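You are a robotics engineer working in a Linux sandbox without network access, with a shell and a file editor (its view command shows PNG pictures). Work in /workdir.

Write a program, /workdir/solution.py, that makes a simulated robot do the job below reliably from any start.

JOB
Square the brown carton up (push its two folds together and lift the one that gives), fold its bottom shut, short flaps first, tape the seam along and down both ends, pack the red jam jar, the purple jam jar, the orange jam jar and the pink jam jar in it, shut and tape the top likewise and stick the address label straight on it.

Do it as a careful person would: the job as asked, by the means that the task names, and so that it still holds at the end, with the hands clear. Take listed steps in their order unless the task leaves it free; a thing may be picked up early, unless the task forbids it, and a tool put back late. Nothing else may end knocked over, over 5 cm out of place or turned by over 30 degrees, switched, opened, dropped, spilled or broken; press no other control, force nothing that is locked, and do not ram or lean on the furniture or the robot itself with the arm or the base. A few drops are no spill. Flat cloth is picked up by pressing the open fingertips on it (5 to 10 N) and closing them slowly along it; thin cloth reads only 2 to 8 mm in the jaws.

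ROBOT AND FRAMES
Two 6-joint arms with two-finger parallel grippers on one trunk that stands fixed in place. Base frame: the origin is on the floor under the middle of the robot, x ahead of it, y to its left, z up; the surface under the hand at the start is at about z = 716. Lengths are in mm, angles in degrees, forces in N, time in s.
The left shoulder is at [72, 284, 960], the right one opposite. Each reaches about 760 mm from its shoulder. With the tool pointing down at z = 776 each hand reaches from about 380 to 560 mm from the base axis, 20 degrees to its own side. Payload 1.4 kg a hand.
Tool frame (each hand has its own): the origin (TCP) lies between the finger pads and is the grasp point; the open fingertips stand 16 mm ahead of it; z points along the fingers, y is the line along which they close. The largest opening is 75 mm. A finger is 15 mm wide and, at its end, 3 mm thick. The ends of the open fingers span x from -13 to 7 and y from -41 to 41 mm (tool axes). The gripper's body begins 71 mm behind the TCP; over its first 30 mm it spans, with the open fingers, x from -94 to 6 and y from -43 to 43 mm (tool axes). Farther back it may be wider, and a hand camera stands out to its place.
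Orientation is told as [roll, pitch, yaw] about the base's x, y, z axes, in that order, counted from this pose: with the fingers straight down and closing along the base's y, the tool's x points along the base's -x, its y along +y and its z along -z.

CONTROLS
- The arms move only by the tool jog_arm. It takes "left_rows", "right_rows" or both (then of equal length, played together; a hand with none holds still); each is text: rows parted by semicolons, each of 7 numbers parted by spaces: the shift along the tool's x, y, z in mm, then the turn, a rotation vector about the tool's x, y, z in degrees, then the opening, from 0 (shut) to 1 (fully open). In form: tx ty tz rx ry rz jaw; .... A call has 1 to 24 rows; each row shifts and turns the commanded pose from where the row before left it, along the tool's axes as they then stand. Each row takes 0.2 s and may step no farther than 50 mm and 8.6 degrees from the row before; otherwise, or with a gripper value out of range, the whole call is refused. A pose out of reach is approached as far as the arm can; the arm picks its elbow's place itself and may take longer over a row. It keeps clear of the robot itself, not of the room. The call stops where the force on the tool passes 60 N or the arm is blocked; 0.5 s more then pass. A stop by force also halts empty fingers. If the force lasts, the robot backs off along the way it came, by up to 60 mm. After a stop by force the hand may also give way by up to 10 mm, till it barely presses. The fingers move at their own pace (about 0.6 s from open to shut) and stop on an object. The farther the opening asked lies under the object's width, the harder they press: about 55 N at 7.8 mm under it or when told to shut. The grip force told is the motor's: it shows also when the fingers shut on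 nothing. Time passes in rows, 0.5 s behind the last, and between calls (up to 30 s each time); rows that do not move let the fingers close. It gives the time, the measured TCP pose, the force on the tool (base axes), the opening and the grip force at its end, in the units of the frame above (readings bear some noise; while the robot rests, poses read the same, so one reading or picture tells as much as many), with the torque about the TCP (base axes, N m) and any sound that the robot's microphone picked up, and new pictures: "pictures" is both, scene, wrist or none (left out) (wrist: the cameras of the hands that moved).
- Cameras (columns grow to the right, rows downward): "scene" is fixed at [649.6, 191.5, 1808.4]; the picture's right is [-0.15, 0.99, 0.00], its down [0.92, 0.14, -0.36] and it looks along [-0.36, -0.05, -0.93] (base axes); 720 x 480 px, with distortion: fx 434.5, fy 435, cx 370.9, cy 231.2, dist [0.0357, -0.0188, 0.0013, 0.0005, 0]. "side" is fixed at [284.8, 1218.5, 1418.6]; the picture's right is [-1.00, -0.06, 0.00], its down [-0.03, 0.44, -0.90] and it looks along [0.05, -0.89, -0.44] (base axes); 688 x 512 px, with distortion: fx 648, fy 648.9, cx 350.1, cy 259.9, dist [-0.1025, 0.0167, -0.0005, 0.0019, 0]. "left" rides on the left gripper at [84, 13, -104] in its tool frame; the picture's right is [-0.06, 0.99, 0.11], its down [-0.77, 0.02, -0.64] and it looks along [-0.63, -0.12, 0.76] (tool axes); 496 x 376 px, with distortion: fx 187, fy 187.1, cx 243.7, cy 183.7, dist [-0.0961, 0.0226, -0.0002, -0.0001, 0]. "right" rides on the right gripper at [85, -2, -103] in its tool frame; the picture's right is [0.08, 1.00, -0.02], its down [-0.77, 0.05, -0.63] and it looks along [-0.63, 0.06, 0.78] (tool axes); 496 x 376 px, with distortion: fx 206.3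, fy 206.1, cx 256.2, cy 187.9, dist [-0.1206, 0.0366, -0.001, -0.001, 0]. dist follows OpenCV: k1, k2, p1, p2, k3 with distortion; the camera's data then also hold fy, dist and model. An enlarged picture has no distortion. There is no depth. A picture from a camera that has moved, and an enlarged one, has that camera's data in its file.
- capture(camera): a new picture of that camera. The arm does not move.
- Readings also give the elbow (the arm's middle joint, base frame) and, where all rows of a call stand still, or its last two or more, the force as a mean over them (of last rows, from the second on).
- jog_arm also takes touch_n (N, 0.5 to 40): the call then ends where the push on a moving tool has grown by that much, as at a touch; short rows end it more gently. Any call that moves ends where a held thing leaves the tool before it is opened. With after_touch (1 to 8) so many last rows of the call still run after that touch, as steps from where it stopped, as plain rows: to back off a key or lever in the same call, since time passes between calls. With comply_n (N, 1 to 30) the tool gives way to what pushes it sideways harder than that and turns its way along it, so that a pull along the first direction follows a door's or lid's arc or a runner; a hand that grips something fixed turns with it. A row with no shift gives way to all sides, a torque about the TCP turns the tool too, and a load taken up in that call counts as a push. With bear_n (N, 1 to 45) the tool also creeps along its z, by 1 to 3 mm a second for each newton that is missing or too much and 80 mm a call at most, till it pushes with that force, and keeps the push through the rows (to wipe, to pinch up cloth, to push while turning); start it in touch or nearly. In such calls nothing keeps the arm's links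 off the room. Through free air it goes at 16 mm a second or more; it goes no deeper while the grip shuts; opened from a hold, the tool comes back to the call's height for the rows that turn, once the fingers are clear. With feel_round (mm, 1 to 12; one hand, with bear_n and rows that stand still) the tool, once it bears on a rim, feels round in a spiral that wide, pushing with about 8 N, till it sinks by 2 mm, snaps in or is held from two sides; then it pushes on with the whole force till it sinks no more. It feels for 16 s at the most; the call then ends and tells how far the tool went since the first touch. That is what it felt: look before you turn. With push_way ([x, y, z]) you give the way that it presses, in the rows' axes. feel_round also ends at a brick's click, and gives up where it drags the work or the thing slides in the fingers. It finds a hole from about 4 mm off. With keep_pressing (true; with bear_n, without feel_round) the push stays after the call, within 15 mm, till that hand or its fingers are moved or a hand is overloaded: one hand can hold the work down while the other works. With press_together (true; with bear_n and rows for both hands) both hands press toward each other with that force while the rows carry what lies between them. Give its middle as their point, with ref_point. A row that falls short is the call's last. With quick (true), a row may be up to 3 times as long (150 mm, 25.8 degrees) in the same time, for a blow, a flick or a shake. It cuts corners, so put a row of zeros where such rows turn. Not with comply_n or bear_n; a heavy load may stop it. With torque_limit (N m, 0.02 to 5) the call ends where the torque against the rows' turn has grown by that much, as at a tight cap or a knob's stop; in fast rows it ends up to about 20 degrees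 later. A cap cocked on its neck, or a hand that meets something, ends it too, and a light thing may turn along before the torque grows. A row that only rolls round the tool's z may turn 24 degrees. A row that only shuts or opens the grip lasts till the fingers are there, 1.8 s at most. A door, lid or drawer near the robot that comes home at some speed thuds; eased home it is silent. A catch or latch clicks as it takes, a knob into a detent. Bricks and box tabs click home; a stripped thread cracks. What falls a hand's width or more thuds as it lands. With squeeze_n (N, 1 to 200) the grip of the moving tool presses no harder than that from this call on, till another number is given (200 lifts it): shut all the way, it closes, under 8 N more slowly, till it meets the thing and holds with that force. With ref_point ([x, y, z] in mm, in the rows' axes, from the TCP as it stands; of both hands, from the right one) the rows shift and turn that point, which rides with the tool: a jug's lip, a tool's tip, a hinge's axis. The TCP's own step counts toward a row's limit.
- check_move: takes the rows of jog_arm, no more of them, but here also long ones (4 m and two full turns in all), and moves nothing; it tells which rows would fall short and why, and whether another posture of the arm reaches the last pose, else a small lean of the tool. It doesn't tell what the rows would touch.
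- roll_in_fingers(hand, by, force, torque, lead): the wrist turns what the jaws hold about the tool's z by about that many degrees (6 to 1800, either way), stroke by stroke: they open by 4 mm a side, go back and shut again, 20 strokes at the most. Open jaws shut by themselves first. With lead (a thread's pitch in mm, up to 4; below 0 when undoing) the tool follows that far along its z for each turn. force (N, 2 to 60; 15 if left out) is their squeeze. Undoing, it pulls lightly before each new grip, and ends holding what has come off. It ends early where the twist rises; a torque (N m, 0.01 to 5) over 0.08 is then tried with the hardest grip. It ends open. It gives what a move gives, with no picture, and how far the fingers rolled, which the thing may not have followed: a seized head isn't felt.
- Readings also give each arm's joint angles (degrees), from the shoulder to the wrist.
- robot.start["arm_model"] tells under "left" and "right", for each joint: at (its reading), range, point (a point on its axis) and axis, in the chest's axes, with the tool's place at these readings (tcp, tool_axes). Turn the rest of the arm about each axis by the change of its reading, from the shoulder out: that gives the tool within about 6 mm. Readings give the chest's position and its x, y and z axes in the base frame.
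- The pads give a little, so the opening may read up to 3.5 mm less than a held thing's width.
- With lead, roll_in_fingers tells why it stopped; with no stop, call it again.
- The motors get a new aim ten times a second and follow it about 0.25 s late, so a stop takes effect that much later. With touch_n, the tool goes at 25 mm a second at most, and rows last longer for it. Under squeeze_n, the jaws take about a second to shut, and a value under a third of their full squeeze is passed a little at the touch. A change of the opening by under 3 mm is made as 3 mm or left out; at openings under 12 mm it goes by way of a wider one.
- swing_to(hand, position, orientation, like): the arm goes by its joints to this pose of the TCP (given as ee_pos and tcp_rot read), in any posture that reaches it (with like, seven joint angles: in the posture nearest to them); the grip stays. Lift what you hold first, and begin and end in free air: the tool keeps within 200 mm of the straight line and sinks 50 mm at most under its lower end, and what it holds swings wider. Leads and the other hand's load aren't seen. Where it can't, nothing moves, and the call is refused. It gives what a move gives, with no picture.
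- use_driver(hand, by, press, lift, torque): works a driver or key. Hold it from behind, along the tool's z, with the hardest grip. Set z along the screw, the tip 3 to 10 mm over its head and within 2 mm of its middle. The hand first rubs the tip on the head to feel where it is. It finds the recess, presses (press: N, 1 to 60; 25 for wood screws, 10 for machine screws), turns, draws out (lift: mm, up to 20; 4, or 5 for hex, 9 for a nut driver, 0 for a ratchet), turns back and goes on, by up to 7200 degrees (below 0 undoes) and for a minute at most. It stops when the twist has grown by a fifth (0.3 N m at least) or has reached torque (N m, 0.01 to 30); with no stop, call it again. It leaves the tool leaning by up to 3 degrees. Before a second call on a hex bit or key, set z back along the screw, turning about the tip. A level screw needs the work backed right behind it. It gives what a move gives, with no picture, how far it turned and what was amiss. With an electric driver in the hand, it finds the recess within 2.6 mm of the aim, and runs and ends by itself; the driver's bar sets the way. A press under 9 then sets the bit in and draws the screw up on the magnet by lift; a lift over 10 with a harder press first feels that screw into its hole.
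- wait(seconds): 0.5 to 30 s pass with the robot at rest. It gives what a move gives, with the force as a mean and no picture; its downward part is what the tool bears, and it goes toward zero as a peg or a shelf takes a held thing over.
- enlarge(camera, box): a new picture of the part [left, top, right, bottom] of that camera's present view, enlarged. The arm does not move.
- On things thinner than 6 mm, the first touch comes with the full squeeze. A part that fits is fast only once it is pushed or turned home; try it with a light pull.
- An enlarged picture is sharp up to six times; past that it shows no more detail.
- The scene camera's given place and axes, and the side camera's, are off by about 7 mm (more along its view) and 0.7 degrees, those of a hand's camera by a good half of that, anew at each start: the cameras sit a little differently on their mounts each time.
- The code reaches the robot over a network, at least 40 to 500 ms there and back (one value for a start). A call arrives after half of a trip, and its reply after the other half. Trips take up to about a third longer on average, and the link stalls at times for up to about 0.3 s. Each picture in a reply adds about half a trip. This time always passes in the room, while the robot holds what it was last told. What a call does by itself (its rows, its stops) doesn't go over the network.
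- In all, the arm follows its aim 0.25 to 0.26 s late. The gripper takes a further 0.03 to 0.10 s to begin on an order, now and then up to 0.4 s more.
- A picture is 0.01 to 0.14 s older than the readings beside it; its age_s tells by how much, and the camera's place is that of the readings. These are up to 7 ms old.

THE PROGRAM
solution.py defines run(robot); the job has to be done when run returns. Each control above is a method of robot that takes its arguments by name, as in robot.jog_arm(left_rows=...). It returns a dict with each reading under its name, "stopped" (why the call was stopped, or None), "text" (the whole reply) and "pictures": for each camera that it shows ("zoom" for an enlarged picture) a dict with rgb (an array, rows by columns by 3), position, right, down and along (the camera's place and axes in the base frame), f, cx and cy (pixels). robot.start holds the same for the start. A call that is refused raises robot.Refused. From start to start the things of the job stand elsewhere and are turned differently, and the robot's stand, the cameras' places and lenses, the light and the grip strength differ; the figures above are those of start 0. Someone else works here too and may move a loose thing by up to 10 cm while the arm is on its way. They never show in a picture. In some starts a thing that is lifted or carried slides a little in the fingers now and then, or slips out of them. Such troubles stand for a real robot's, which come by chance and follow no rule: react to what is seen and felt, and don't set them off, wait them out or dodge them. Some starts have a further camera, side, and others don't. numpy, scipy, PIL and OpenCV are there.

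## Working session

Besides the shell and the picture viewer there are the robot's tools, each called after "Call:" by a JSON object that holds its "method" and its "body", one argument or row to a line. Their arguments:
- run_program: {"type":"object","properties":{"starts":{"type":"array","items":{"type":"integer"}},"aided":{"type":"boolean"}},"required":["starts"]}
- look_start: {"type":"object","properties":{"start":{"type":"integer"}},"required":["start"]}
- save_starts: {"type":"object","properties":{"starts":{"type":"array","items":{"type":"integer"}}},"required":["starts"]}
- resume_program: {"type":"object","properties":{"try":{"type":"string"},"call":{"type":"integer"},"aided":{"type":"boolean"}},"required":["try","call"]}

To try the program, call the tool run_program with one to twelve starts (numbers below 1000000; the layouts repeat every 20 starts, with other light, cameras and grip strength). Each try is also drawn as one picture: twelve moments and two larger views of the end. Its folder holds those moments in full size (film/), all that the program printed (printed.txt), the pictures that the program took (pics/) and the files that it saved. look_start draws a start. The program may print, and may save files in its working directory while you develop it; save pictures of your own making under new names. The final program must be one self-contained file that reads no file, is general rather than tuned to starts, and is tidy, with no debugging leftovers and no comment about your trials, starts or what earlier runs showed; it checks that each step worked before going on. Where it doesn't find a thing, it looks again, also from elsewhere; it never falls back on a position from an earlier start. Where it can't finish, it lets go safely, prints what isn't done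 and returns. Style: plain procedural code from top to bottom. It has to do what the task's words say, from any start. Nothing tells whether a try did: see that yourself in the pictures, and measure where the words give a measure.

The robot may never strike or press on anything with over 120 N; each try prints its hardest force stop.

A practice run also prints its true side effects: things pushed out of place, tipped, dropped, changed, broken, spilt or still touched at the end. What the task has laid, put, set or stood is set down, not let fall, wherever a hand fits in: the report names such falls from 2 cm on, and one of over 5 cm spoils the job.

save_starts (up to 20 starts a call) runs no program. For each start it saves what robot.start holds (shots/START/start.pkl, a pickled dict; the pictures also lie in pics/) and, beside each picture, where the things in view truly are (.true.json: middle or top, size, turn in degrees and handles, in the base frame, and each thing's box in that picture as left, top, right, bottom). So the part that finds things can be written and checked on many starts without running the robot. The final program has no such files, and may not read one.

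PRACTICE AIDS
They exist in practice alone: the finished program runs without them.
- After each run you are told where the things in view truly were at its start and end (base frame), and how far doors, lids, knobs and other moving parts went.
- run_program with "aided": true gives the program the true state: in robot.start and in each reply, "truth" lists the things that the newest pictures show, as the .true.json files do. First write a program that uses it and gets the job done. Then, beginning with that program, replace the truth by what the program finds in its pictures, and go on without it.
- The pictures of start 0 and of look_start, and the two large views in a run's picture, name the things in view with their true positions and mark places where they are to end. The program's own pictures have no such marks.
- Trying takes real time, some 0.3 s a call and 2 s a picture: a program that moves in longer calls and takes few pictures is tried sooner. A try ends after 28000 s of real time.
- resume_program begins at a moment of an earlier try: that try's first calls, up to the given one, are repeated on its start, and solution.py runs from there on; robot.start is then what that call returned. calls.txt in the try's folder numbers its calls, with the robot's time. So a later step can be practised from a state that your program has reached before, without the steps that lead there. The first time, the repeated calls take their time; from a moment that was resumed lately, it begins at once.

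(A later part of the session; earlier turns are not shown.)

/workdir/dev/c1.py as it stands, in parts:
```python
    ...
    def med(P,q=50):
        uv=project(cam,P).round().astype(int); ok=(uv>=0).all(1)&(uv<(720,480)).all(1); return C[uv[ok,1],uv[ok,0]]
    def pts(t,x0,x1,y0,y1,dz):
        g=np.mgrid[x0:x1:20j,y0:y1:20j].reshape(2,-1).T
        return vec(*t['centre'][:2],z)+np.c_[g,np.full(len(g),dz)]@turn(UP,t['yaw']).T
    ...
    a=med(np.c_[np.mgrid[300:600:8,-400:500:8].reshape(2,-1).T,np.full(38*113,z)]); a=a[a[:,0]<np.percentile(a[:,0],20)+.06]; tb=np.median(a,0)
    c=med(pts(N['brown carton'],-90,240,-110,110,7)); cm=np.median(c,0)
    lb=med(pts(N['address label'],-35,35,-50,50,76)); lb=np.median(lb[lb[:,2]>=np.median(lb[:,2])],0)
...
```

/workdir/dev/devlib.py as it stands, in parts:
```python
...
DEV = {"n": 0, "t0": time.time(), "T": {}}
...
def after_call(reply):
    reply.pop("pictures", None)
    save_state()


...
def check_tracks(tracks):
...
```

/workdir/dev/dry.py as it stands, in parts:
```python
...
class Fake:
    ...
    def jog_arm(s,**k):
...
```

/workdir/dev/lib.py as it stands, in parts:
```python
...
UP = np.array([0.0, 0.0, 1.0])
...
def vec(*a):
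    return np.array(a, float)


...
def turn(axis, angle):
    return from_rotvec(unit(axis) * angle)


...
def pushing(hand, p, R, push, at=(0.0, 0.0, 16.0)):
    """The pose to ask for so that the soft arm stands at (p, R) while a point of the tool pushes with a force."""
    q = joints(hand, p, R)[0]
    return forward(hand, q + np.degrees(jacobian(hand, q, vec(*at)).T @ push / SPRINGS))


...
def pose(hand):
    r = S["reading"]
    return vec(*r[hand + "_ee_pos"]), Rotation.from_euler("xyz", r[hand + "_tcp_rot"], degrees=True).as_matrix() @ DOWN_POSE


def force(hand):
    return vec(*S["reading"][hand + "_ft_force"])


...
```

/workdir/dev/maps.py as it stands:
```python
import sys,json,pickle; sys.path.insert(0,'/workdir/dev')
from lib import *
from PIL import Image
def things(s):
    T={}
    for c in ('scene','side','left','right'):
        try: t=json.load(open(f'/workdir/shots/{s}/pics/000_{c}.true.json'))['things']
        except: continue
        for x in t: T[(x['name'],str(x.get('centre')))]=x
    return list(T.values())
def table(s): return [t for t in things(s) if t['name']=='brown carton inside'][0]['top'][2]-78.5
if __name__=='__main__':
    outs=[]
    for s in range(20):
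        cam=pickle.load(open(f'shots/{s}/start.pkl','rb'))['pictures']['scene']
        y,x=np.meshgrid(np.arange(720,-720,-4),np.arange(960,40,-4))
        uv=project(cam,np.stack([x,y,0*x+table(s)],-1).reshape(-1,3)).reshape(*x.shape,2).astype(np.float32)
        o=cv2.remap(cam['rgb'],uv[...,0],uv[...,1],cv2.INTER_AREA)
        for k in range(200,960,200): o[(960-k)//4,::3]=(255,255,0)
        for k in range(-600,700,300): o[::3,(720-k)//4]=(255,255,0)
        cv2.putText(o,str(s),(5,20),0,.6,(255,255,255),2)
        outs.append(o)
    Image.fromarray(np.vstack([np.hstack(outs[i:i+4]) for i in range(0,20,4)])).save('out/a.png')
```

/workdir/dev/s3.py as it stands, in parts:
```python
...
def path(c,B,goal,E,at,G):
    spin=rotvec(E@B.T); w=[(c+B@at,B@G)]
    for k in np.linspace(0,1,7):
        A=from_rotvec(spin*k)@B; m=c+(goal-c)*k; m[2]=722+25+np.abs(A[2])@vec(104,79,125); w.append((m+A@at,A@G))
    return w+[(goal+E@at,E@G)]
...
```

```bash
cd /workdir/dev && cat >> maps.py <<'E'
def flat_truth(T):
    """centre of the flat sheet (u=75) and yaw, from any carton part"""
    N={t['name'][13:]:t for t in T if t['name'].startswith('brown')}
    t=N['inside'] if 'inside' in N else None
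    if '' in N: c,yaw=vec(*N['']['centre']),N['']['yaw']
    else:
        yaw=t['yaw']; c=vec(*t['top'])+turn(UP,yaw)@vec(0,42,-76.5)
    P,Q=[],[]
    for k,t in N.items():
        if k.endswith('flap'):
            w=k.split(); P.append((dict(front=0,right=175,left=-25,back=150)[w[0]],(48.2 if w[0] in('front','back') else 44.4)*(1 if w[1]=='top' else -1))); Q.append(t['pivot'][:2])
    return c+turn(UP,yaw)@vec(75,0,0),yaw
E
python3 - <<'E'
import re
s=open('c1.py').read()
s=s.replace("c=med(pts(N['brown carton'],-90,240,-110,110,7))","fc,fy=flat_truth(T); c=med(pts(dict(centre=fc,yaw=fy),-165,165,-110,110,7))")
open('c1.py','w').write(s)
E
python3 c1.py | sed 's/0\././g; s/  */ /g'
```

```text
 0 tb [.01 .20 4.70] sd [.01 .02] c [.36 .25 .12] sd [.02 .03] lab [ .04 -.12 .74] lid [ .08 -.01 .59]
 1 tb [-.07 .11 4.56] sd [.02 .02] c [.37 .19 .12] sd [.01 .01] lab [ .18 -.08 .80] lid [.30 .20 .35] h [ .74 -.06 -.30] r [ .36 .24 -.12]
 2 tb [-.12 .11 4.74] sd [.01 .01] c [.32 .26 .04] sd [.01 .01] lab [ .13 -.06 .71] lid [.24 .38 .44] h [ 1.05 -.08 -.17] r [ .77 .56 -.35]
 3 tb [-.09 .15 4.67] sd [.01 .01] c [.29 .18 .06] sd [.08 .13] lab [ .09 -.10 .86] lid [.29 .57 .12]
 4 tb [.04 .25 4.54] sd [.02 .02] c [.32 .22 .19] sd [.01 .01] lab [ .13 -.12 -.39] lid [.36 .62 .08] h [ .02 -.01 -.37] r [ .05 -.01 -.41]
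 5 tb [-.11 .14 4.77] sd [.01 .01] c [.35 .19 .16] sd [.01 .01] lab [ .17 -.07 .66] lid [.24 .33 .42] h [ 1.06 -.09 -.18] r [ .58 .61 -.09]
 6 tb [-.11 .35 4.50] sd [.02 .02] c [.35 .25 .23] sd [.02 .02] lab [ .13 -.18 .90] lid [.25 .37 .34]
 7 tb [-.10 .22 4.38] sd [.02 .02] c [.32 .26 .28] sd [.01 .02] lab [ .14 -.06 .82] lid [.31 .44 .42] h [ .99 -.04 -.06] r [.53 .55 .01]
 8 tb [-.03 .21 4.54] sd [.02 .03] c [.37 .30 .10] sd [.01 .02] lab [ .17 -.08 .74] lid [.33 .45 .29] h [ .99 .19 -.32] r [ 1.25 .38 -.40]
 9 tb [-.06 .24 4.58] sd [.02 .03] c [.34 .18 .35] sd [.01 .02] lab [ .11 -.11 .71] lid [.32 .25 .28] h [ .29 -.13 -.45] r [ 1.08 -.09 -.29]
10 tb [-.03 .19 4.56] sd [.01 .02] c [.34 .41 .16] sd [.03 .04] lab [ .14 -.03 .72] lid [.24 .40 .25]
11 tb [-.07 .18 4.56] sd [.01 .01] c [.40 .20 .12] sd [.04 .04] lab [ .09 -.18 .82] lid [ .27 -.03 -.79]
12 tb [-.05 .20 4.51] sd [.02 .02] c [.30 .30 .37] sd [.01 .02] lab [ .08 -.05 .91] lid [.34 .34 .12] h [ .92 .03 -.26] r [ .41 .43 -.41]
13 tb [-.08 .16 4.67] sd [.02 .01] c [.34 .32 .10] sd [.01 .02] lab [ .10 -.06 .79] lid [.22 .39 .46]
14 tb [-.10 .24 4.71] sd [.02 .02] c [.40 .12 .13] sd [.01 .01] lab [ .15 -.13 .75] lid [.44 .43 .19] h [ .45 -.09 -.30] r [ .30 .15 -.22]
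15 tb [-.21 .24 4.72] sd [.01 .02] c [.39 .28 .10] sd [.01 .01] lab [ .20 -.11 .64] lid [.38 .37 .14] h [ 1.04 -.03 -.25] r [ .99 .57 -.46]
16 tb [-.04 .17 4.75] sd [.02 .02] c [.37 .19 .15] sd [.01 .01] lab [ .04 -.15 .79] lid [.35 .33 .25] h [ 1.00 .00 -.18] r [ .56 .65 -.14]
17 tb [-.09 .15 4.77] sd [.02 .02] c [.36 .36 .24] sd [.01 .01] lab [ .09 -.12 .76] lid [.24 .45 .36] h [ 1.17 .02 -.20] r [ .58 .75 -.03]
18 tb [-.01 .19 4.67] sd [.02 .06] c [ .34 .15 -.04] sd [.02 .01] lab [ .13 -.08 .71] lid [.31 .47 .27]
19 tb [-.09 .27 4.65] sd [.02 .02] c [.35 .26 .29] sd [.01 .02] lab [ .09 -.24 .89] lid [.27 .49 .31]
```

```bash
mkdir -p /workdir/src && cd /workdir && cat > src/a_arm.py <<'E'
"""Squares up a carton, tapes its bottom, packs four jam jars, tapes its top and sticks the label on."""
import math
import re

import cv2
import numpy as np
from scipy.optimize import least_squares
from scipy.spatial.transform import Rotation

HANDS = ("left", "right")
X, Y, UP = np.eye(3)
S = {}      # what is known of the robot and the work


class Trouble(Exception):
    """A step that could not be done."""


# ---------------------------------------------------------------- geometry

def vec(*parts):
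    return np.array(parts, float)


def norm(v):
    return np.linalg.norm(v, axis=-1)


def unit(v):
    return v / np.maximum(norm(v), 1e-9)[..., None]


def sin(angle):
    return np.sin(np.radians(angle))


def cos(angle):
    return np.cos(np.radians(angle))


def atan(y, x):
    return np.degrees(np.arctan2(y, x))


def wrap(angle, period=360.0):
    return (angle + period / 2) % period - period / 2


def rotvec(R):
    return np.degrees(cv2.Rodrigues(R)[0].ravel())


def from_rotvec(v):
    return cv2.Rodrigues(np.radians(v))[0]


def turn(axis, angle):
    return from_rotvec(unit(axis) * angle)


def about(k, angles):
    """Rotations about the k-th axis, one for each angle."""
    R = np.zeros(np.shape(angles) + (3, 3))
    i, j, c, s = (k + 1) % 3, (k + 2) % 3, cos(angles), sin(angles)
    R[..., k, k], R[..., i, i], R[..., j, j], R[..., j, i], R[..., i, j] = 1, c, c, s, -s
    return R


def axes(z, x):
    """Tool axes with the fingers along z and the tool's x nearest to the given way."""
    z = unit(z)
    x = unit(x - z * (x @ z))
    return np.column_stack([x, np.cross(z, x), z])


def lean(way, angle, x):
    """Tool axes with the fingers turned by an angle from straight down toward a level way."""
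    return axes(unit(way) * sin(angle) - UP * cos(angle), x)


def box_gap(spheres, middle, A, half):
    """The least distance from balls (x, y, z, radius) to a box."""
    d = np.abs((spheres[..., :3] - middle) @ A) - half
    return (norm(np.maximum(d, 0)) + np.minimum(d.max(axis=-1), 0) - spheres[..., 3]).min(axis=-1)


def balls_gap(one, other):
    one, other = one[..., :, None, :], other[..., None, :, :]
    return (norm(one[..., :3] - other[..., :3]) - one[..., 3] - other[..., 3]).min(axis=(-1, -2))


# ---------------------------------------------------------------- the arms

DOWN_POSE = np.diag([-1.0, 1.0, -1.0])
BASE = {"left": vec(60, 300, 960), "right": vec(60, -300, 960)}
LOWEST, HIGHEST = vec(-140, -88, 16, -88, 2, -118), vec(140, 118, 175, 88, 178, 118)
SPRINGS = vec(80, 80, 80, 10, 10, 10)       # N m for a radian that a joint gives
FINGERTIP = vec(0, 0, 16)
BEAM = (vec(30, 0, 862), np.eye(3), vec(140, 410, 32))
HAND_BALLS = np.array([(0, 0, 4, 10), (-10, 0, -20, 18), (-16, 0, -46, 23), (-48, 0, -44, 22), (-78, 0, -56, 22),
                       (-12, 26, -75, 19), (-12, -26, -75, 19), (-76, 26, -75, 19), (-76, -26, -75, 19),
                       (-44, 0, -105, 32), (-44, 0, -140, 31), (-44, 0, -172, 31),
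                       (25, 0, -118, 10), (55, 0, -118, 10), (91, 0, -116, 22)], float)


def other(hand):
    return HANDS[hand == "left"]


def joints(hand, p, R):
    """Joint angles for a tool pose; out of reach, the elbow is told beyond its limit."""
    w = p - 166.3 * R[..., 2] - 44 * R[..., 0] - BASE[hand]
    swivel = atan(w[..., 1], w[..., 0])
    A = about(2, -swivel) @ R
    pitch = atan(-A[..., 0, 2], -A[..., 2, 2])
    side = np.degrees(np.arcsin(np.clip(A[..., 1, 2], -1, 1)))
    B = DOWN_POSE @ about(0, -side) @ about(1, -pitch) @ A
    r, h = np.hypot(w[..., 0], w[..., 1]) - 20 + 74 * sin(pitch), w[..., 2] + 74 * cos(pitch)
    d = np.hypot(r, h)
    bend = np.degrees(np.arccos(np.clip((d * d - 264 ** 2 - 252.24 ** 2) / (2 * 264 * 252.24), -1, 1)))
    shoulder = atan(r, h) - atan(252.24 * sin(bend), 264 + 252.24 * cos(bend))
    elbow = bend + 13.76 - np.maximum(d - 516.24, 0) / 4
    return np.stack([swivel, shoulder, elbow, 180 + pitch - shoulder - elbow, 90 - side, atan(B[..., 1, 0], B[..., 0, 0])], axis=-1)


def links(hand, q):
    """The elbow, the forearm's end, the wrist with its axes, and the tool's pose."""
    swivel = about(2, q[..., 0])
    elbow = BASE[hand] + 20 * swivel[..., 0] + 264 * (swivel @ about(1, q[..., 1]))[..., 2]
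    knuckle = elbow + 252.24 * (swivel @ about(1, q[..., 1] + q[..., 2] - 13.76))[..., 2]
    A = swivel @ about(1, q[..., 1] + q[..., 2] + q[..., 3] - 180)
    wrist = knuckle - 74 * A[..., 2]
    R = A @ about(0, 90 - q[..., 4]) @ DOWN_POSE @ about(2, q[..., 5])
    return elbow, knuckle, wrist, A, wrist + 166.3 * R[..., 2] + 44 * R[..., 0], R


def forward(hand, q):
    return links(hand, q)[4:]


def margin(q):
    """Degrees left to the nearest joint limit."""
    return np.minimum(q - LOWEST, HIGHEST - q).min(axis=-1)


def balls(hand, q, jaw=0.0):
    """Balls (x, y, z, radius) that cover a hand, what it holds, and its arm."""
    elbow, knuckle, wrist, A, p, R = links(hand, q)
    spread = vec(0, 37 * jaw, 0, 0)
    local = np.vstack([HAND_BALLS[:4] + spread, HAND_BALLS[:4] - spread, HAND_BALLS[4:], S["load"][hand]])
    arm = [wrist + 62 * A[..., 0], wrist + 45 * A[..., 0] + 50 * A[..., 2]]
    arm += [knuckle + t * (elbow - knuckle) for t in np.linspace(0, 1, 6)] + [elbow + t * (BASE[hand] - elbow) for t in (0.2, 0.4, 0.6, 0.8)]
    middles = np.concatenate([p[..., None, :] + local[:, :3] @ np.swapaxes(R, -1, -2), np.stack(arm, axis=-2)], axis=-2)
    radii = np.r_[local[:, 3], 36, 32, 40, 36, 36, 36, 42, 55, 42, 38, 38, 38]
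    return np.concatenate([middles, np.broadcast_to(radii[:, None], middles.shape[:-1] + (1,))], axis=-1)


def jacobian(hand, q, at):
    """Metres for a radian that a point of the tool moves with each joint."""
    p, R = forward(hand, q + 0.01 * np.eye(7, 6))
    point = p + R @ at
    return (point[:6] - point[6]).T / 1000 / math.radians(0.01)


def pushing(hand, p, R, push, at=FINGERTIP):
    """The pose to ask for so that the soft arm stands at (p, R) while a point of the tool pushes with a force."""
    q = joints(hand, p, R)
    return forward(hand, q + np.degrees(jacobian(hand, q, at).T @ push / SPRINGS))


def weight_torques(hand, q):
    """N m with which the arm's own weight turns each joint."""
    elbow, knuckle, wrist, A, p, R = links(hand, q)
    palm = p + R @ vec(-36, 0, -100)
    parts = [(7, palm), (6, wrist + 30 * A[..., 0] + 30 * A[..., 2]), (8, 0.35 * elbow + 0.65 * knuckle), (12, (elbow + BASE[hand]) / 2)]
    hinges = [(BASE[hand], A[..., 1], 4), (elbow, A[..., 1], 3), (knuckle, A[..., 1], 2), (wrist, -A[..., 0], 1), (wrist, R[..., 2], 1)]
    torques = [sum(w * (np.cross(UP, c - point) * axis).sum(axis=-1) for w, c in parts[:n]) for point, axis, n in hinges]
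    return np.stack([0 * torques[0]] + torques, axis=-1) / 1000
E
cat > dev/t0.py <<'E'
import sys,pickle,time; sys.path.insert(0,'dev')
import lib as old
exec(open('src/a_arm.py').read())
S['load']={h:np.zeros((0,4)) for h in HANDS}
np.set_printoptions(precision=2,suppress=True)
for s in (0,5,14):
    r=pickle.load(open(f'shots/{s}/start.pkl','rb')); old.S['reading']=r
    for h in HANDS:
        p,R=old.pose(h); q=joints(h,p,R); print(q-r[h+'_joint angles'][0:1]*0 if 0 else q-np.delete(r[h+'_joint angles'],2),forward(h,q)[0]-p,weight_torques(h,q))
Q=np.random.uniform(LOWEST,HIGHEST,(3000,6)); t=time.time(); B=balls('left',Q); print(B.shape,time.time()-t)
t=time.time()
for i in range(1000): joints('left',p,R)
print(time.time()-t)
print({h:[j['range'] for j in r['arm_model'][h]['joints']] if 'joints' in r['arm_model'][h] else r['arm_model'][h].keys() for h in HANDS[:1]})
E
python3 dev/t0.py
```

```text
[-104.43   -0.03   -0.02    0.04    0.55 -104.13] [ 0. -0.  0.] [ 0.    9.16  4.74  0.15 -0.05  0.  ]
[-0.05 -0.05  0.06  0.05 -0.01 -0.05] [ 0.  0. -0.] [ 0.    5.36  4.68  0.13 -0.01 -0.  ]
[70.99  0.01 -0.03  0.06 -1.25 71.6 ] [ 0.  0. -0.] [ 0.    5.85  4.73  0.14  0.04 -0.  ]
[-0.02  0.02  0.   -0.   -0.    0.08] [ 0.  0. -0.] [ 0.    8.25  4.74  0.15 -0.04  0.  ]
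[32.78  0.04  0.   -0.07 -0.94 32.98] [-0.  0. -0.] [ 0.    6.05  4.71  0.12  0.02 -0.  ]
[-0.01 -0.07  0.09 -0.07 -0.03 -0.01] [-0.  0. -0.] [ 0.    8.07  4.74  0.16 -0.05  0.  ]
(3000, 31, 4) 0.00707244873046875
0.046475887298583984
{'left': dict_keys(['at', 'range', 'point', 'axis', 'slides', 'tcp', 'tool_axes'])}
```

```bash
cd /workdir && cat runs/*/printed.txt | grep -E '^   \[[0-9]+\]' | sed -E 's/^   \[[0-9]+\] //; s/[0-9]+(\.[0-9]+)?/N/g' | sort | uniq -c | sort -rn | head -24; head -c 900 runs/033_start8/calls.txt; grep -h -i "measured one" runs/*/printed.txt runs/*/calls.txt | head -3 | cut -c1-600; python3 - <<'E'
import pickle,glob
seen=set()
for f in glob.glob('runs/*/state/*.pkl'):
    r=pickle.load(open(f,'rb')).get('reading',{})
    for k,v in r.items():
        if not k.startswith(('left_','right_','chest','clock','text','truth','arm_model')) and v:
            import re
            key=(k,re.sub(r'[\d.]+','N',str(v))[:45])
            if key not in seen: seen.add(key); print(k,'=>',str(v)[:330])
E
```

```text
     14 heard: rip
      5 the right forearm leant on something, up to N N
      5 stops so far: N
      5 heard: rip, rip
      4 heard: rip, rip, rip
      3 left hand out of reach, approached as far as the arm can: row N (row N: the arm would meet the robot's body; short by N mm and N
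      3 left hand out of reach, approached as far as the arm can: row N (row N: the arm would meet the other arm; short by N mm and N 
      2 the left wrist leant on something, up to N N
      2 stopped in row N (right hand): the force on the tool changed by as much as was asked; the commanded pose now lies on the row's lin
      2 stopped in row N (left hand): the force on the tool changed by as much as was asked; the commanded pose now lies on the row's line
      2 right hand out of reach, approached as far as the arm can: row N (row N: joint N at its end (N is at the shoulder); short by N m
      2 right hand out of reach, approached as far as the arm can: row N (row N: joint N at its end (N is at the shoulder); short by N 
      2 left hand out of reach, approached as far as the arm can: row N (row N: the arm would meet the other arm; short by N mm and N
      2 left hand out of reach, approached as far as the arm can: row N (row N: joint N at its end (N is at the shoulder); short by N mm
      2 heard: snap
      1 the left forearm leant on something, up to N N
      1 stopped in row N (right hand): the force on the tool passed its limit at N N (the readings are from after the stop) (hand on the
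      1 stopped in row N (right hand): the arm was blocked (hand on something outside); the commanded pose is now the measured one
      1 right hand out of reach, approached as far as the arm can: row N (row N: the arm would meet the other arm; short by N mm and N
      1 right hand out of reach, approached as far as the arm can: row N (row N: joint N at its end (N is at the shoulder); short by N
      1 left hand out of reach, approached as far as the arm can: row N (row N: the arm can't take that pose from this posture; short by N
      1 left hand out of reach, approached as far as the arm can: row N (row N: joint N at its end (N is at the shoulder); short by N m
      1 left hand out of reach, approached as far as the arm can: row N (row N: joint N at its end (N is at the shoulder); short by N 
      1 heard: snap, rip, snap
1 3.6 s jog_arm
2 7.1 s jog_arm
3 9.8 s jog_arm
4 12.3 s jog_arm
5 13.5 s jog_arm
6 14.8 s jog_arm
7 16.0 s jog_arm
8 17.3 s jog_arm
9 18.6 s jog_arm
10 18.7 s enlarge
11 19.1 s capture
12 22.5 s jog_arm
13 25.7 s jog_arm
14 28.2 s jog_arm
15 32.5 s jog_arm
16 34.7 s jog_arm
17 36.2 s jog_arm
18 37.7 s jog_arm
19 38.9 s jog_arm
20 40.4 s jog_arm
21 42.3 s jog_arm
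22 44.3 s jog_arm
23 44.5 s enlarge
24 44.9 s capture
25 46.5 s jog_arm
26 51.5 s jog_arm
27 54.0 s jog_arm
28 57.7 s jog_arm
29 61.2 s jog_arm
30 66.3 s jog_arm
31 70.0 s jog_arm
32 73.4 s jog_arm
33 73.6 s enlarge
34 74.2 s capture
35 77.7 s jog_arm
36 80.7 s jog_arm
37 84.0 s jog_arm
38 87.2 s jog_arm
39 117.9 s wait
40 148.6 s wait
41 179.2 s wait
42 182.5 s jog_arm
43 185.6 s jog_arm
44 188.0 s jog_arm
45 190.3 s jog_arm
46 193.8 s jog_arm
47 194.0 s capture
48 198.9 s jog_arm
49 201.8 s jog_arm
50 203.1 s jog_arm
51 207.7    [8] stopped in row 4 (right hand): the arm was blocked (hand on something outside); the commanded pose is now the measured one
left joints allow a turn about the tool's z of => [160.0, -80.0]
right joints allow a turn about the tool's z of => [100.0, -140.0]
stopped => stopped in row 8 (right hand): the force on the tool changed by as much as was asked; the commanded pose now lies on the row's line, as far along as the tool got
stopped in row 8 (right hand) => the force on the tool changed by as much as was asked; the commanded pose now lies on the row's line, as far along as the tool got
stopped => stopped in row 2 (left hand): the force on the tool changed by as much as was asked; the commanded pose now lies on the row's line, as far along as the tool got
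stopped in row 2 (left hand) => the force on the tool changed by as much as was asked; the commanded pose now lies on the row's line, as far along as the tool got
right hand out of reach, approached as far as the arm can => row 6 (row 6: joint 4 at its end (1 is at the shoulder); short by 7.0 mm and 0.0 degrees)
stops so far => 1, the hardest at 64 N
stopped in row 13 (right hand) => the force on the tool passed its limit at 64 N (the readings are from after the stop) (hand on the other arm); the commanded pose is now the measured one
heard => rip
left joints allow a turn about the tool's z of => [240.0, 0.0]
heard => snap
stopped in row 5 (right hand) => the force on the tool changed by as much as was asked; the commanded pose now lies on the row's line, as far along as the tool got
stopped in row 5 (left hand) => the force on the tool changed by as much as was asked; the commanded pose now lies on the row's line, as far along as the tool got
stops so far => 1
left hand out of reach, approached as far as the arm can => row 9 (row 9: the arm would meet the other arm; short by 4.0 mm and 0.0 degrees)
right joints allow a turn about the tool's z of => [100.0, 0.0]
stopped => stopped in row 4 (right hand): the arm was blocked (hand on something outside); the commanded pose is now the measured one
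stopped in row 4 (right hand) => the arm was blocked (hand on something outside); the commanded pose is now the measured one
left hand out of reach, approached as far as the arm can => row 15 (row 15: joint 4 at its end (1 is at the shoulder); short by 8.0 mm and 2.0 degrees)
left hand out of reach, approached as far as the arm can => row 9 (row 9: the arm would meet the robot's body; short by 9.0 mm and 0.0 degrees)
heard => rip, rip, rip
heard => rip, rip
heard => snap, rip, snap
right hand out of reach, approached as far as the arm can => row 5 (row 5: the arm would meet the other arm; short by 6.0 mm and 1.0 degrees)
left hand out of reach, approached as far as the arm can => row 8 (row 8: the arm can't take that pose from this posture; short by 40.0 mm and 1.0 degrees)
```

```bash
cd /workdir && cat > src/b_motion.py <<'E'


def error_terms(hand, q):
    """What a joint's true angle differs from its reading with: a constant, the angle, the play and the load."""
    torque = weight_torques(hand, q)
    away = q - vec(0, 30, 100, 0, 90, 0)
    return np.stack([np.ones_like(q), sin(away), cos(away) - 1, np.tanh(torque / 0.1), torque - vec(0, 7, 4, 0, 0, 0)], axis=-2)


def misread(hand, q):
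    return (S["errors"][hand] * error_terms(hand, q)).sum(axis=-2)


def read_pose(hand):
    reading = S["reading"]
    return vec(*reading[hand + "_ee_pos"]), Rotation.from_euler("xyz", reading[hand + "_tcp_rot"], degrees=True).as_matrix() @ DOWN_POSE


def posture(hand):
    q = joints(hand, *read_pose(hand))
    return q + misread(hand, q)


def pose(hand):
    return forward(hand, posture(hand))


def fingertip(hand, at=FINGERTIP):
    p, R = pose(hand)
    return p + R @ at


def opening(hand):
    return S["reading"][hand + "_finger_gap"]


def felt(hand, at=FINGERTIP):
    """The force with which a point of the tool pushes, from how far the joints give."""
    q = posture(hand)
    return np.linalg.lstsq(jacobian(hand, q, at).T / SPRINGS[:, None], np.radians(S["aim"][hand][:6] - q), rcond=None)[0]


# ---------------------------------------------------------------- moving

def strides(hand, track, step, degrees):
    """How many rows each piece of a track of joint angles needs."""
    p, R = forward(hand, track[:, :6])
    turned = np.degrees(np.arccos(np.clip(((R[1:] * R[:-1]).sum(axis=(1, 2)) - 1) / 2, -1, 1)))
    return np.maximum(norm(np.diff(p, axis=0)) / step, turned / degrees)


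def between(track, places):
    return np.column_stack([np.interp(places, range(len(track)), column) for column in track.T])


def play(robot, tracks, **options):
    """Plays tracks of true joint angles and openings, leading each joint by what its friction holds it back."""
    for hand, track in tracks.items():
        track = np.vstack([S["aim"][hand], track])
        lead = [S["lead"][hand]]
        for change in np.diff(track[:, :6], axis=0):
            lead.append(np.clip(lead[-1] + 3 * change, -S["friction"][hand], S["friction"][hand]))
        motors = np.clip(track[:, :6] - misread(hand, track[:, :6]) + lead, LOWEST, HIGHEST)
        motors[0] = joints(hand, *S["sent"][hand])
        tracks[hand] = np.column_stack([motors, track, lead])
    counts = np.ceil(np.max([strides(h, t, 48, 8.3) for h, t in tracks.items()], axis=0) + 1e-6)
    places = np.concatenate([i + np.arange(1, n + 1) / n for i, n in enumerate(counts)])
    check_tracks(tracks)  #DEV
    for part in np.array_split(places, math.ceil(len(places) / 24)):
        rows, sent = {}, {}
        for hand, track in tracks.items():
            sent[hand], text = [S["sent"][hand]], []
            for state in between(track, part):
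                (p, R), (goal, G) = sent[hand][-1], forward(hand, state[:6])
                step = np.round(np.r_[R.T @ (goal - p), rotvec(R.T @ G)], 3)
                sent[hand].append((p + R @ step[:3], R @ from_rotvec(step[3:])))
                text.append(" ".join("%.3f" % number for number in (*step, state[12])))
            rows[hand + "_rows"] = ";".join(text)
        S["reading"] = reply = robot.jog_arm(**rows, **options)
        S["heard"] += re.findall(r"\w+", reply.get("heard") or "")
        short = {h: reply[key] for h in HANDS for key in reply if key.startswith(h + " hand out of reach")}
        stop = reply["stopped"] or " ".join(short.values())
        last = re.search(r"row (\d+)", stop)
        last = int(np.clip(int(last.group(1)), 1, len(part))) if last else len(part)
        for hand, track in tracks.items():
            state = between(track, part)[last - 1]
            S["sent"][hand], S["aim"][hand], S["lead"][hand] = sent[hand][last], state[6:13], state[13:]
            missing = re.search(r"short by ([\d.]+) mm and ([\d.]+)", short.get(hand, ""))
            if missing:
                (a, A), (b, B) = sent[hand][last - 1:last + 1]
                S["sent"][hand] = b + unit(a - b) * float(missing.group(1)), B @ from_rotvec(unit(rotvec(B.T @ A)) * float(missing.group(2)))
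            if "measured one" in stop:
                S["sent"][hand] = read_pose(hand)
            if stop:
                take_aim(hand, state[12])
        after_call(reply)  #DEV
        if stop:
            raise Trouble(stop)


def take_aim(hand, jaw):
    """Goes on from where the motors were last sent."""
    q = joints(hand, *S["sent"][hand]) - S["lead"][hand]
    S["aim"][hand] = np.r_[q + misread(hand, q), jaw]


def named(left, right):
    return {hand: part for hand, part in zip(HANDS, (left, right)) if part is not None}


def state_of(hand, way):
    """Joint angles and opening for a waypoint (position, axes, opening); an opening of None stays as it is."""
    return np.r_[np.clip(joints(hand, *way[:2]), LOWEST - 4, HIGHEST + 4), S["aim"][hand][6] if way[2] is None else way[2]]


def move(robot, left=None, right=None, step=15.0, degrees=6.0, **options):
    """Moves the hands together along straight lines through their waypoints."""
    ways = {hand: way if isinstance(way, list) else [way] for hand, way in named(left, right).items()}
    tracks = {hand: [S["aim"][hand]] for hand in ways}
    for i in range(max(map(len, ways.values()))):
        ends = {}
        for hand, way in ways.items():
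            p, R, jaw = way[min(i, len(way) - 1)]
            ends[hand] = np.array([tracks[hand][-1], state_of(hand, (p, R, tracks[hand][-1][6] if jaw is None else jaw))])
        n = math.ceil(max(strides(hand, pair, step, degrees)[0] for hand, pair in ends.items()) + 1e-6)
        for hand, pair in ends.items():
            (a, b), (A, B) = forward(hand, pair[:, :6])
            tracks[hand] += [state_of(hand, (a + (b - a) * k, A @ from_rotvec(rotvec(A.T @ B) * k), pair[1, 6])) for k in np.arange(1, n + 1) / n]
    play(robot, {hand: track[1:] for hand, track in tracks.items()}, **options)


def both(robot, pairs, **options):
    move(robot, [pair[0] for pair in pairs], [pair[1] for pair in pairs], **options)


def grip(robot, left=None, right=None, **options):
    play(robot, {hand: [np.r_[S["aim"][hand][:6], jaw]] for hand, jaw in named(left, right).items()}, **options)


def room(spheres, but=()):
    """The distances from balls to the table, the robot's beam and each known thing."""
    boxes = [BEAM] + [box for name, parts in S["things"].items() if name not in but for box in parts]
    return np.array([(spheres[..., 2] - spheres[..., 3]).min(axis=-1) - S["table"]] + [box_gap(spheres, *box) for box in boxes])


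def stays_clear(gaps, spheres):
    """Whether a way keeps a good distance from everything, except near ends that lie closer."""
    gone = np.r_[0, np.cumsum(norm(np.diff(spheres[..., :3], axis=0)).max(axis=1))]
    asked = np.minimum(np.minimum(gaps[..., :1] + gone / 8, gaps[..., -1:] + (gone[-1] - gone) / 8) - 3, 22)
    return (gaps >= asked).all()


def route(hand, start, goal, beside=None):
    """Postures between which the arm can swing freely from start to goal, or None."""
    jaw = max(start[6], goal[6])

    def gaps(spheres):
        return room(spheres) if beside is None else np.vstack([room(spheres), balls_gap(spheres, beside) - 15])

    def free(a, b):
        spheres = balls(hand, np.linspace(a, b, 3 + int(np.abs(b - a).max() / 2))[:, :6], jaw)
        return stays_clear(gaps(spheres), spheres)

    if free(start, goal):
        return np.array([start, goal])
    chance = np.random.default_rng(0)
    nodes = start + (goal - start) * chance.uniform(-0.3, 1.3, (500, 1)).clip(0, 1)
    nodes[:, :6] += chance.normal(size=(500, 6)) * chance.uniform(3, 35, (500, 1))
    nodes = nodes[margin(nodes[:, :6]) > 5]
    nodes = np.vstack([start, goal, nodes[gaps(balls(hand, nodes[:, :6], jaw)).min(axis=0) > 22][:200]])
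    length = norm((nodes[:, None] - nodes)[..., :6] * vec(1.5, 1.5, 1.2, 1, 1, 0.7)) + 10
    cost, paths, offers = {0: 0.0}, {0: [0]}, np.full(length.shape, np.inf)
    offers[0, 2:] = (length[0] + 1.5 * length[1])[2:]
    for _ in range(2000):
        i, j = np.unravel_index(offers.argmin(), offers.shape)
        if np.isinf(offers[i, j]):
            break
        offers[i, j] = np.inf
        if free(nodes[i], nodes[j]):
            cost[j], paths[j] = cost[i] + length[i, j], paths[i] + [j]
            if free(nodes[j], goal):
                return nodes[paths[j] + [1]]
            offers[j] = cost[j] + length[j] + 1.5 * length[1]
            offers[:, [1, *paths]] = np.inf
    return None


def follow(robot, routes, step, **options):
    """Plays routes of equal length at an even pace."""
    spent = np.r_[0, np.cumsum(np.max([strides(h, r, step, 7.5) for h, r in routes.items()], axis=0) + 1e-6)]
    places = np.interp(np.linspace(0, spent[-1], 1 + math.ceil(spent[-1]))[1:], spent, range(len(spent)))
    play(robot, {hand: between(track, places) for hand, track in routes.items()}, **options)


def evenly(postures):
    gone = np.r_[0, np.cumsum(norm(np.diff(postures, axis=0)) + 1e-6)]
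    return between(postures, np.interp(np.linspace(0, gone[-1], 120), gone, range(len(gone))))


def swing(robot, left=None, right=None, step=42.0, **options):
    """Takes the hands through free air to a waypoint each, round all known things and each other."""
    goals = {hand: state_of(hand, way) for hand, way in named(left, right).items()}
    if len(goals) == 2:
        routes = {hand: route(hand, S["aim"][hand], goal) for hand, goal in goals.items()}
        if all(found is not None for found in routes.values()):
            routes = {hand: evenly(found) for hand, found in routes.items()}
            spheres = [balls(hand, track[:, :6], track[:, 6].max()) for hand, track in routes.items()]
            if stays_clear(balls_gap(*spheres) - 15, np.concatenate(spheres, axis=1)):
                return follow(robot, routes, step, **options)
    for order in (list(goals), list(goals)[::-1])[:len(goals)]:
        states, routes = dict(S["aim"]), {}
        for hand in order:
            still = states[other(hand)]
            routes[hand] = route(hand, states[hand], goals[hand], balls(other(hand), still[:6], still[6]))
            states[hand] = goals[hand]
        if all(found is not None for found in routes.values()):
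            for hand in order:
                follow(robot, {hand: evenly(routes[hand])}, step, **options)
            return
    raise Trouble("no free way for the arm")


SPARE = vec(5, 5, 14, 6, 12, 4)


def tip(hand, point, R, jaw=None, push=None, at=FINGERTIP):
    """A waypoint that puts a point of the hand at a place, pushing with a force. The tool leans off R if the reach needs it."""
    nudges = np.array([turn(axis, 0.1) for axis in np.eye(3)] + [np.eye(3)])
    for _ in range(40):
        q = joints(hand, point - nudges @ R @ at, nudges @ R)
        lack = (np.maximum(np.maximum(LOWEST + SPARE - q, q - HIGHEST + SPARE.clip(0, 8)), 0) ** 2).sum(axis=1)
        if lack[3] < 0.5:
            break
        R = turn(lack[3] - lack[:3], 1.0) @ R
    p = point - R @ at
    return (p, R, jaw) if push is None else (*pushing(hand, p, R, push, at), jaw)


def aside(hand, jaw=None):
    """A waypoint beside the robot, out of the cameras' way."""
    return (*forward(hand, vec(80 if hand == "left" else -80, 0, 90, 65, 90, 0)), jaw)


def wake(robot):
    S.update(reading=robot.start, heard=[], things={}, table=718.0, aim={})
    S["errors"] = {hand: np.zeros((5, 6)) for hand in HANDS}
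    S["mount"] = {camera: np.zeros(6) for camera in (*HANDS, "scene")}
    S["friction"] = {hand: np.zeros(6) for hand in HANDS}
    S["lead"] = {hand: np.zeros(6) for hand in HANDS}
    S["load"] = {hand: np.zeros((0, 4)) for hand in HANDS}
    S["sent"] = {hand: read_pose(hand) for hand in HANDS}
    S["tint"] = {}
    for hand in HANDS:
        take_aim(hand, min(opening(hand) / 75, 1.0))
E
```

```text
(no output)
```

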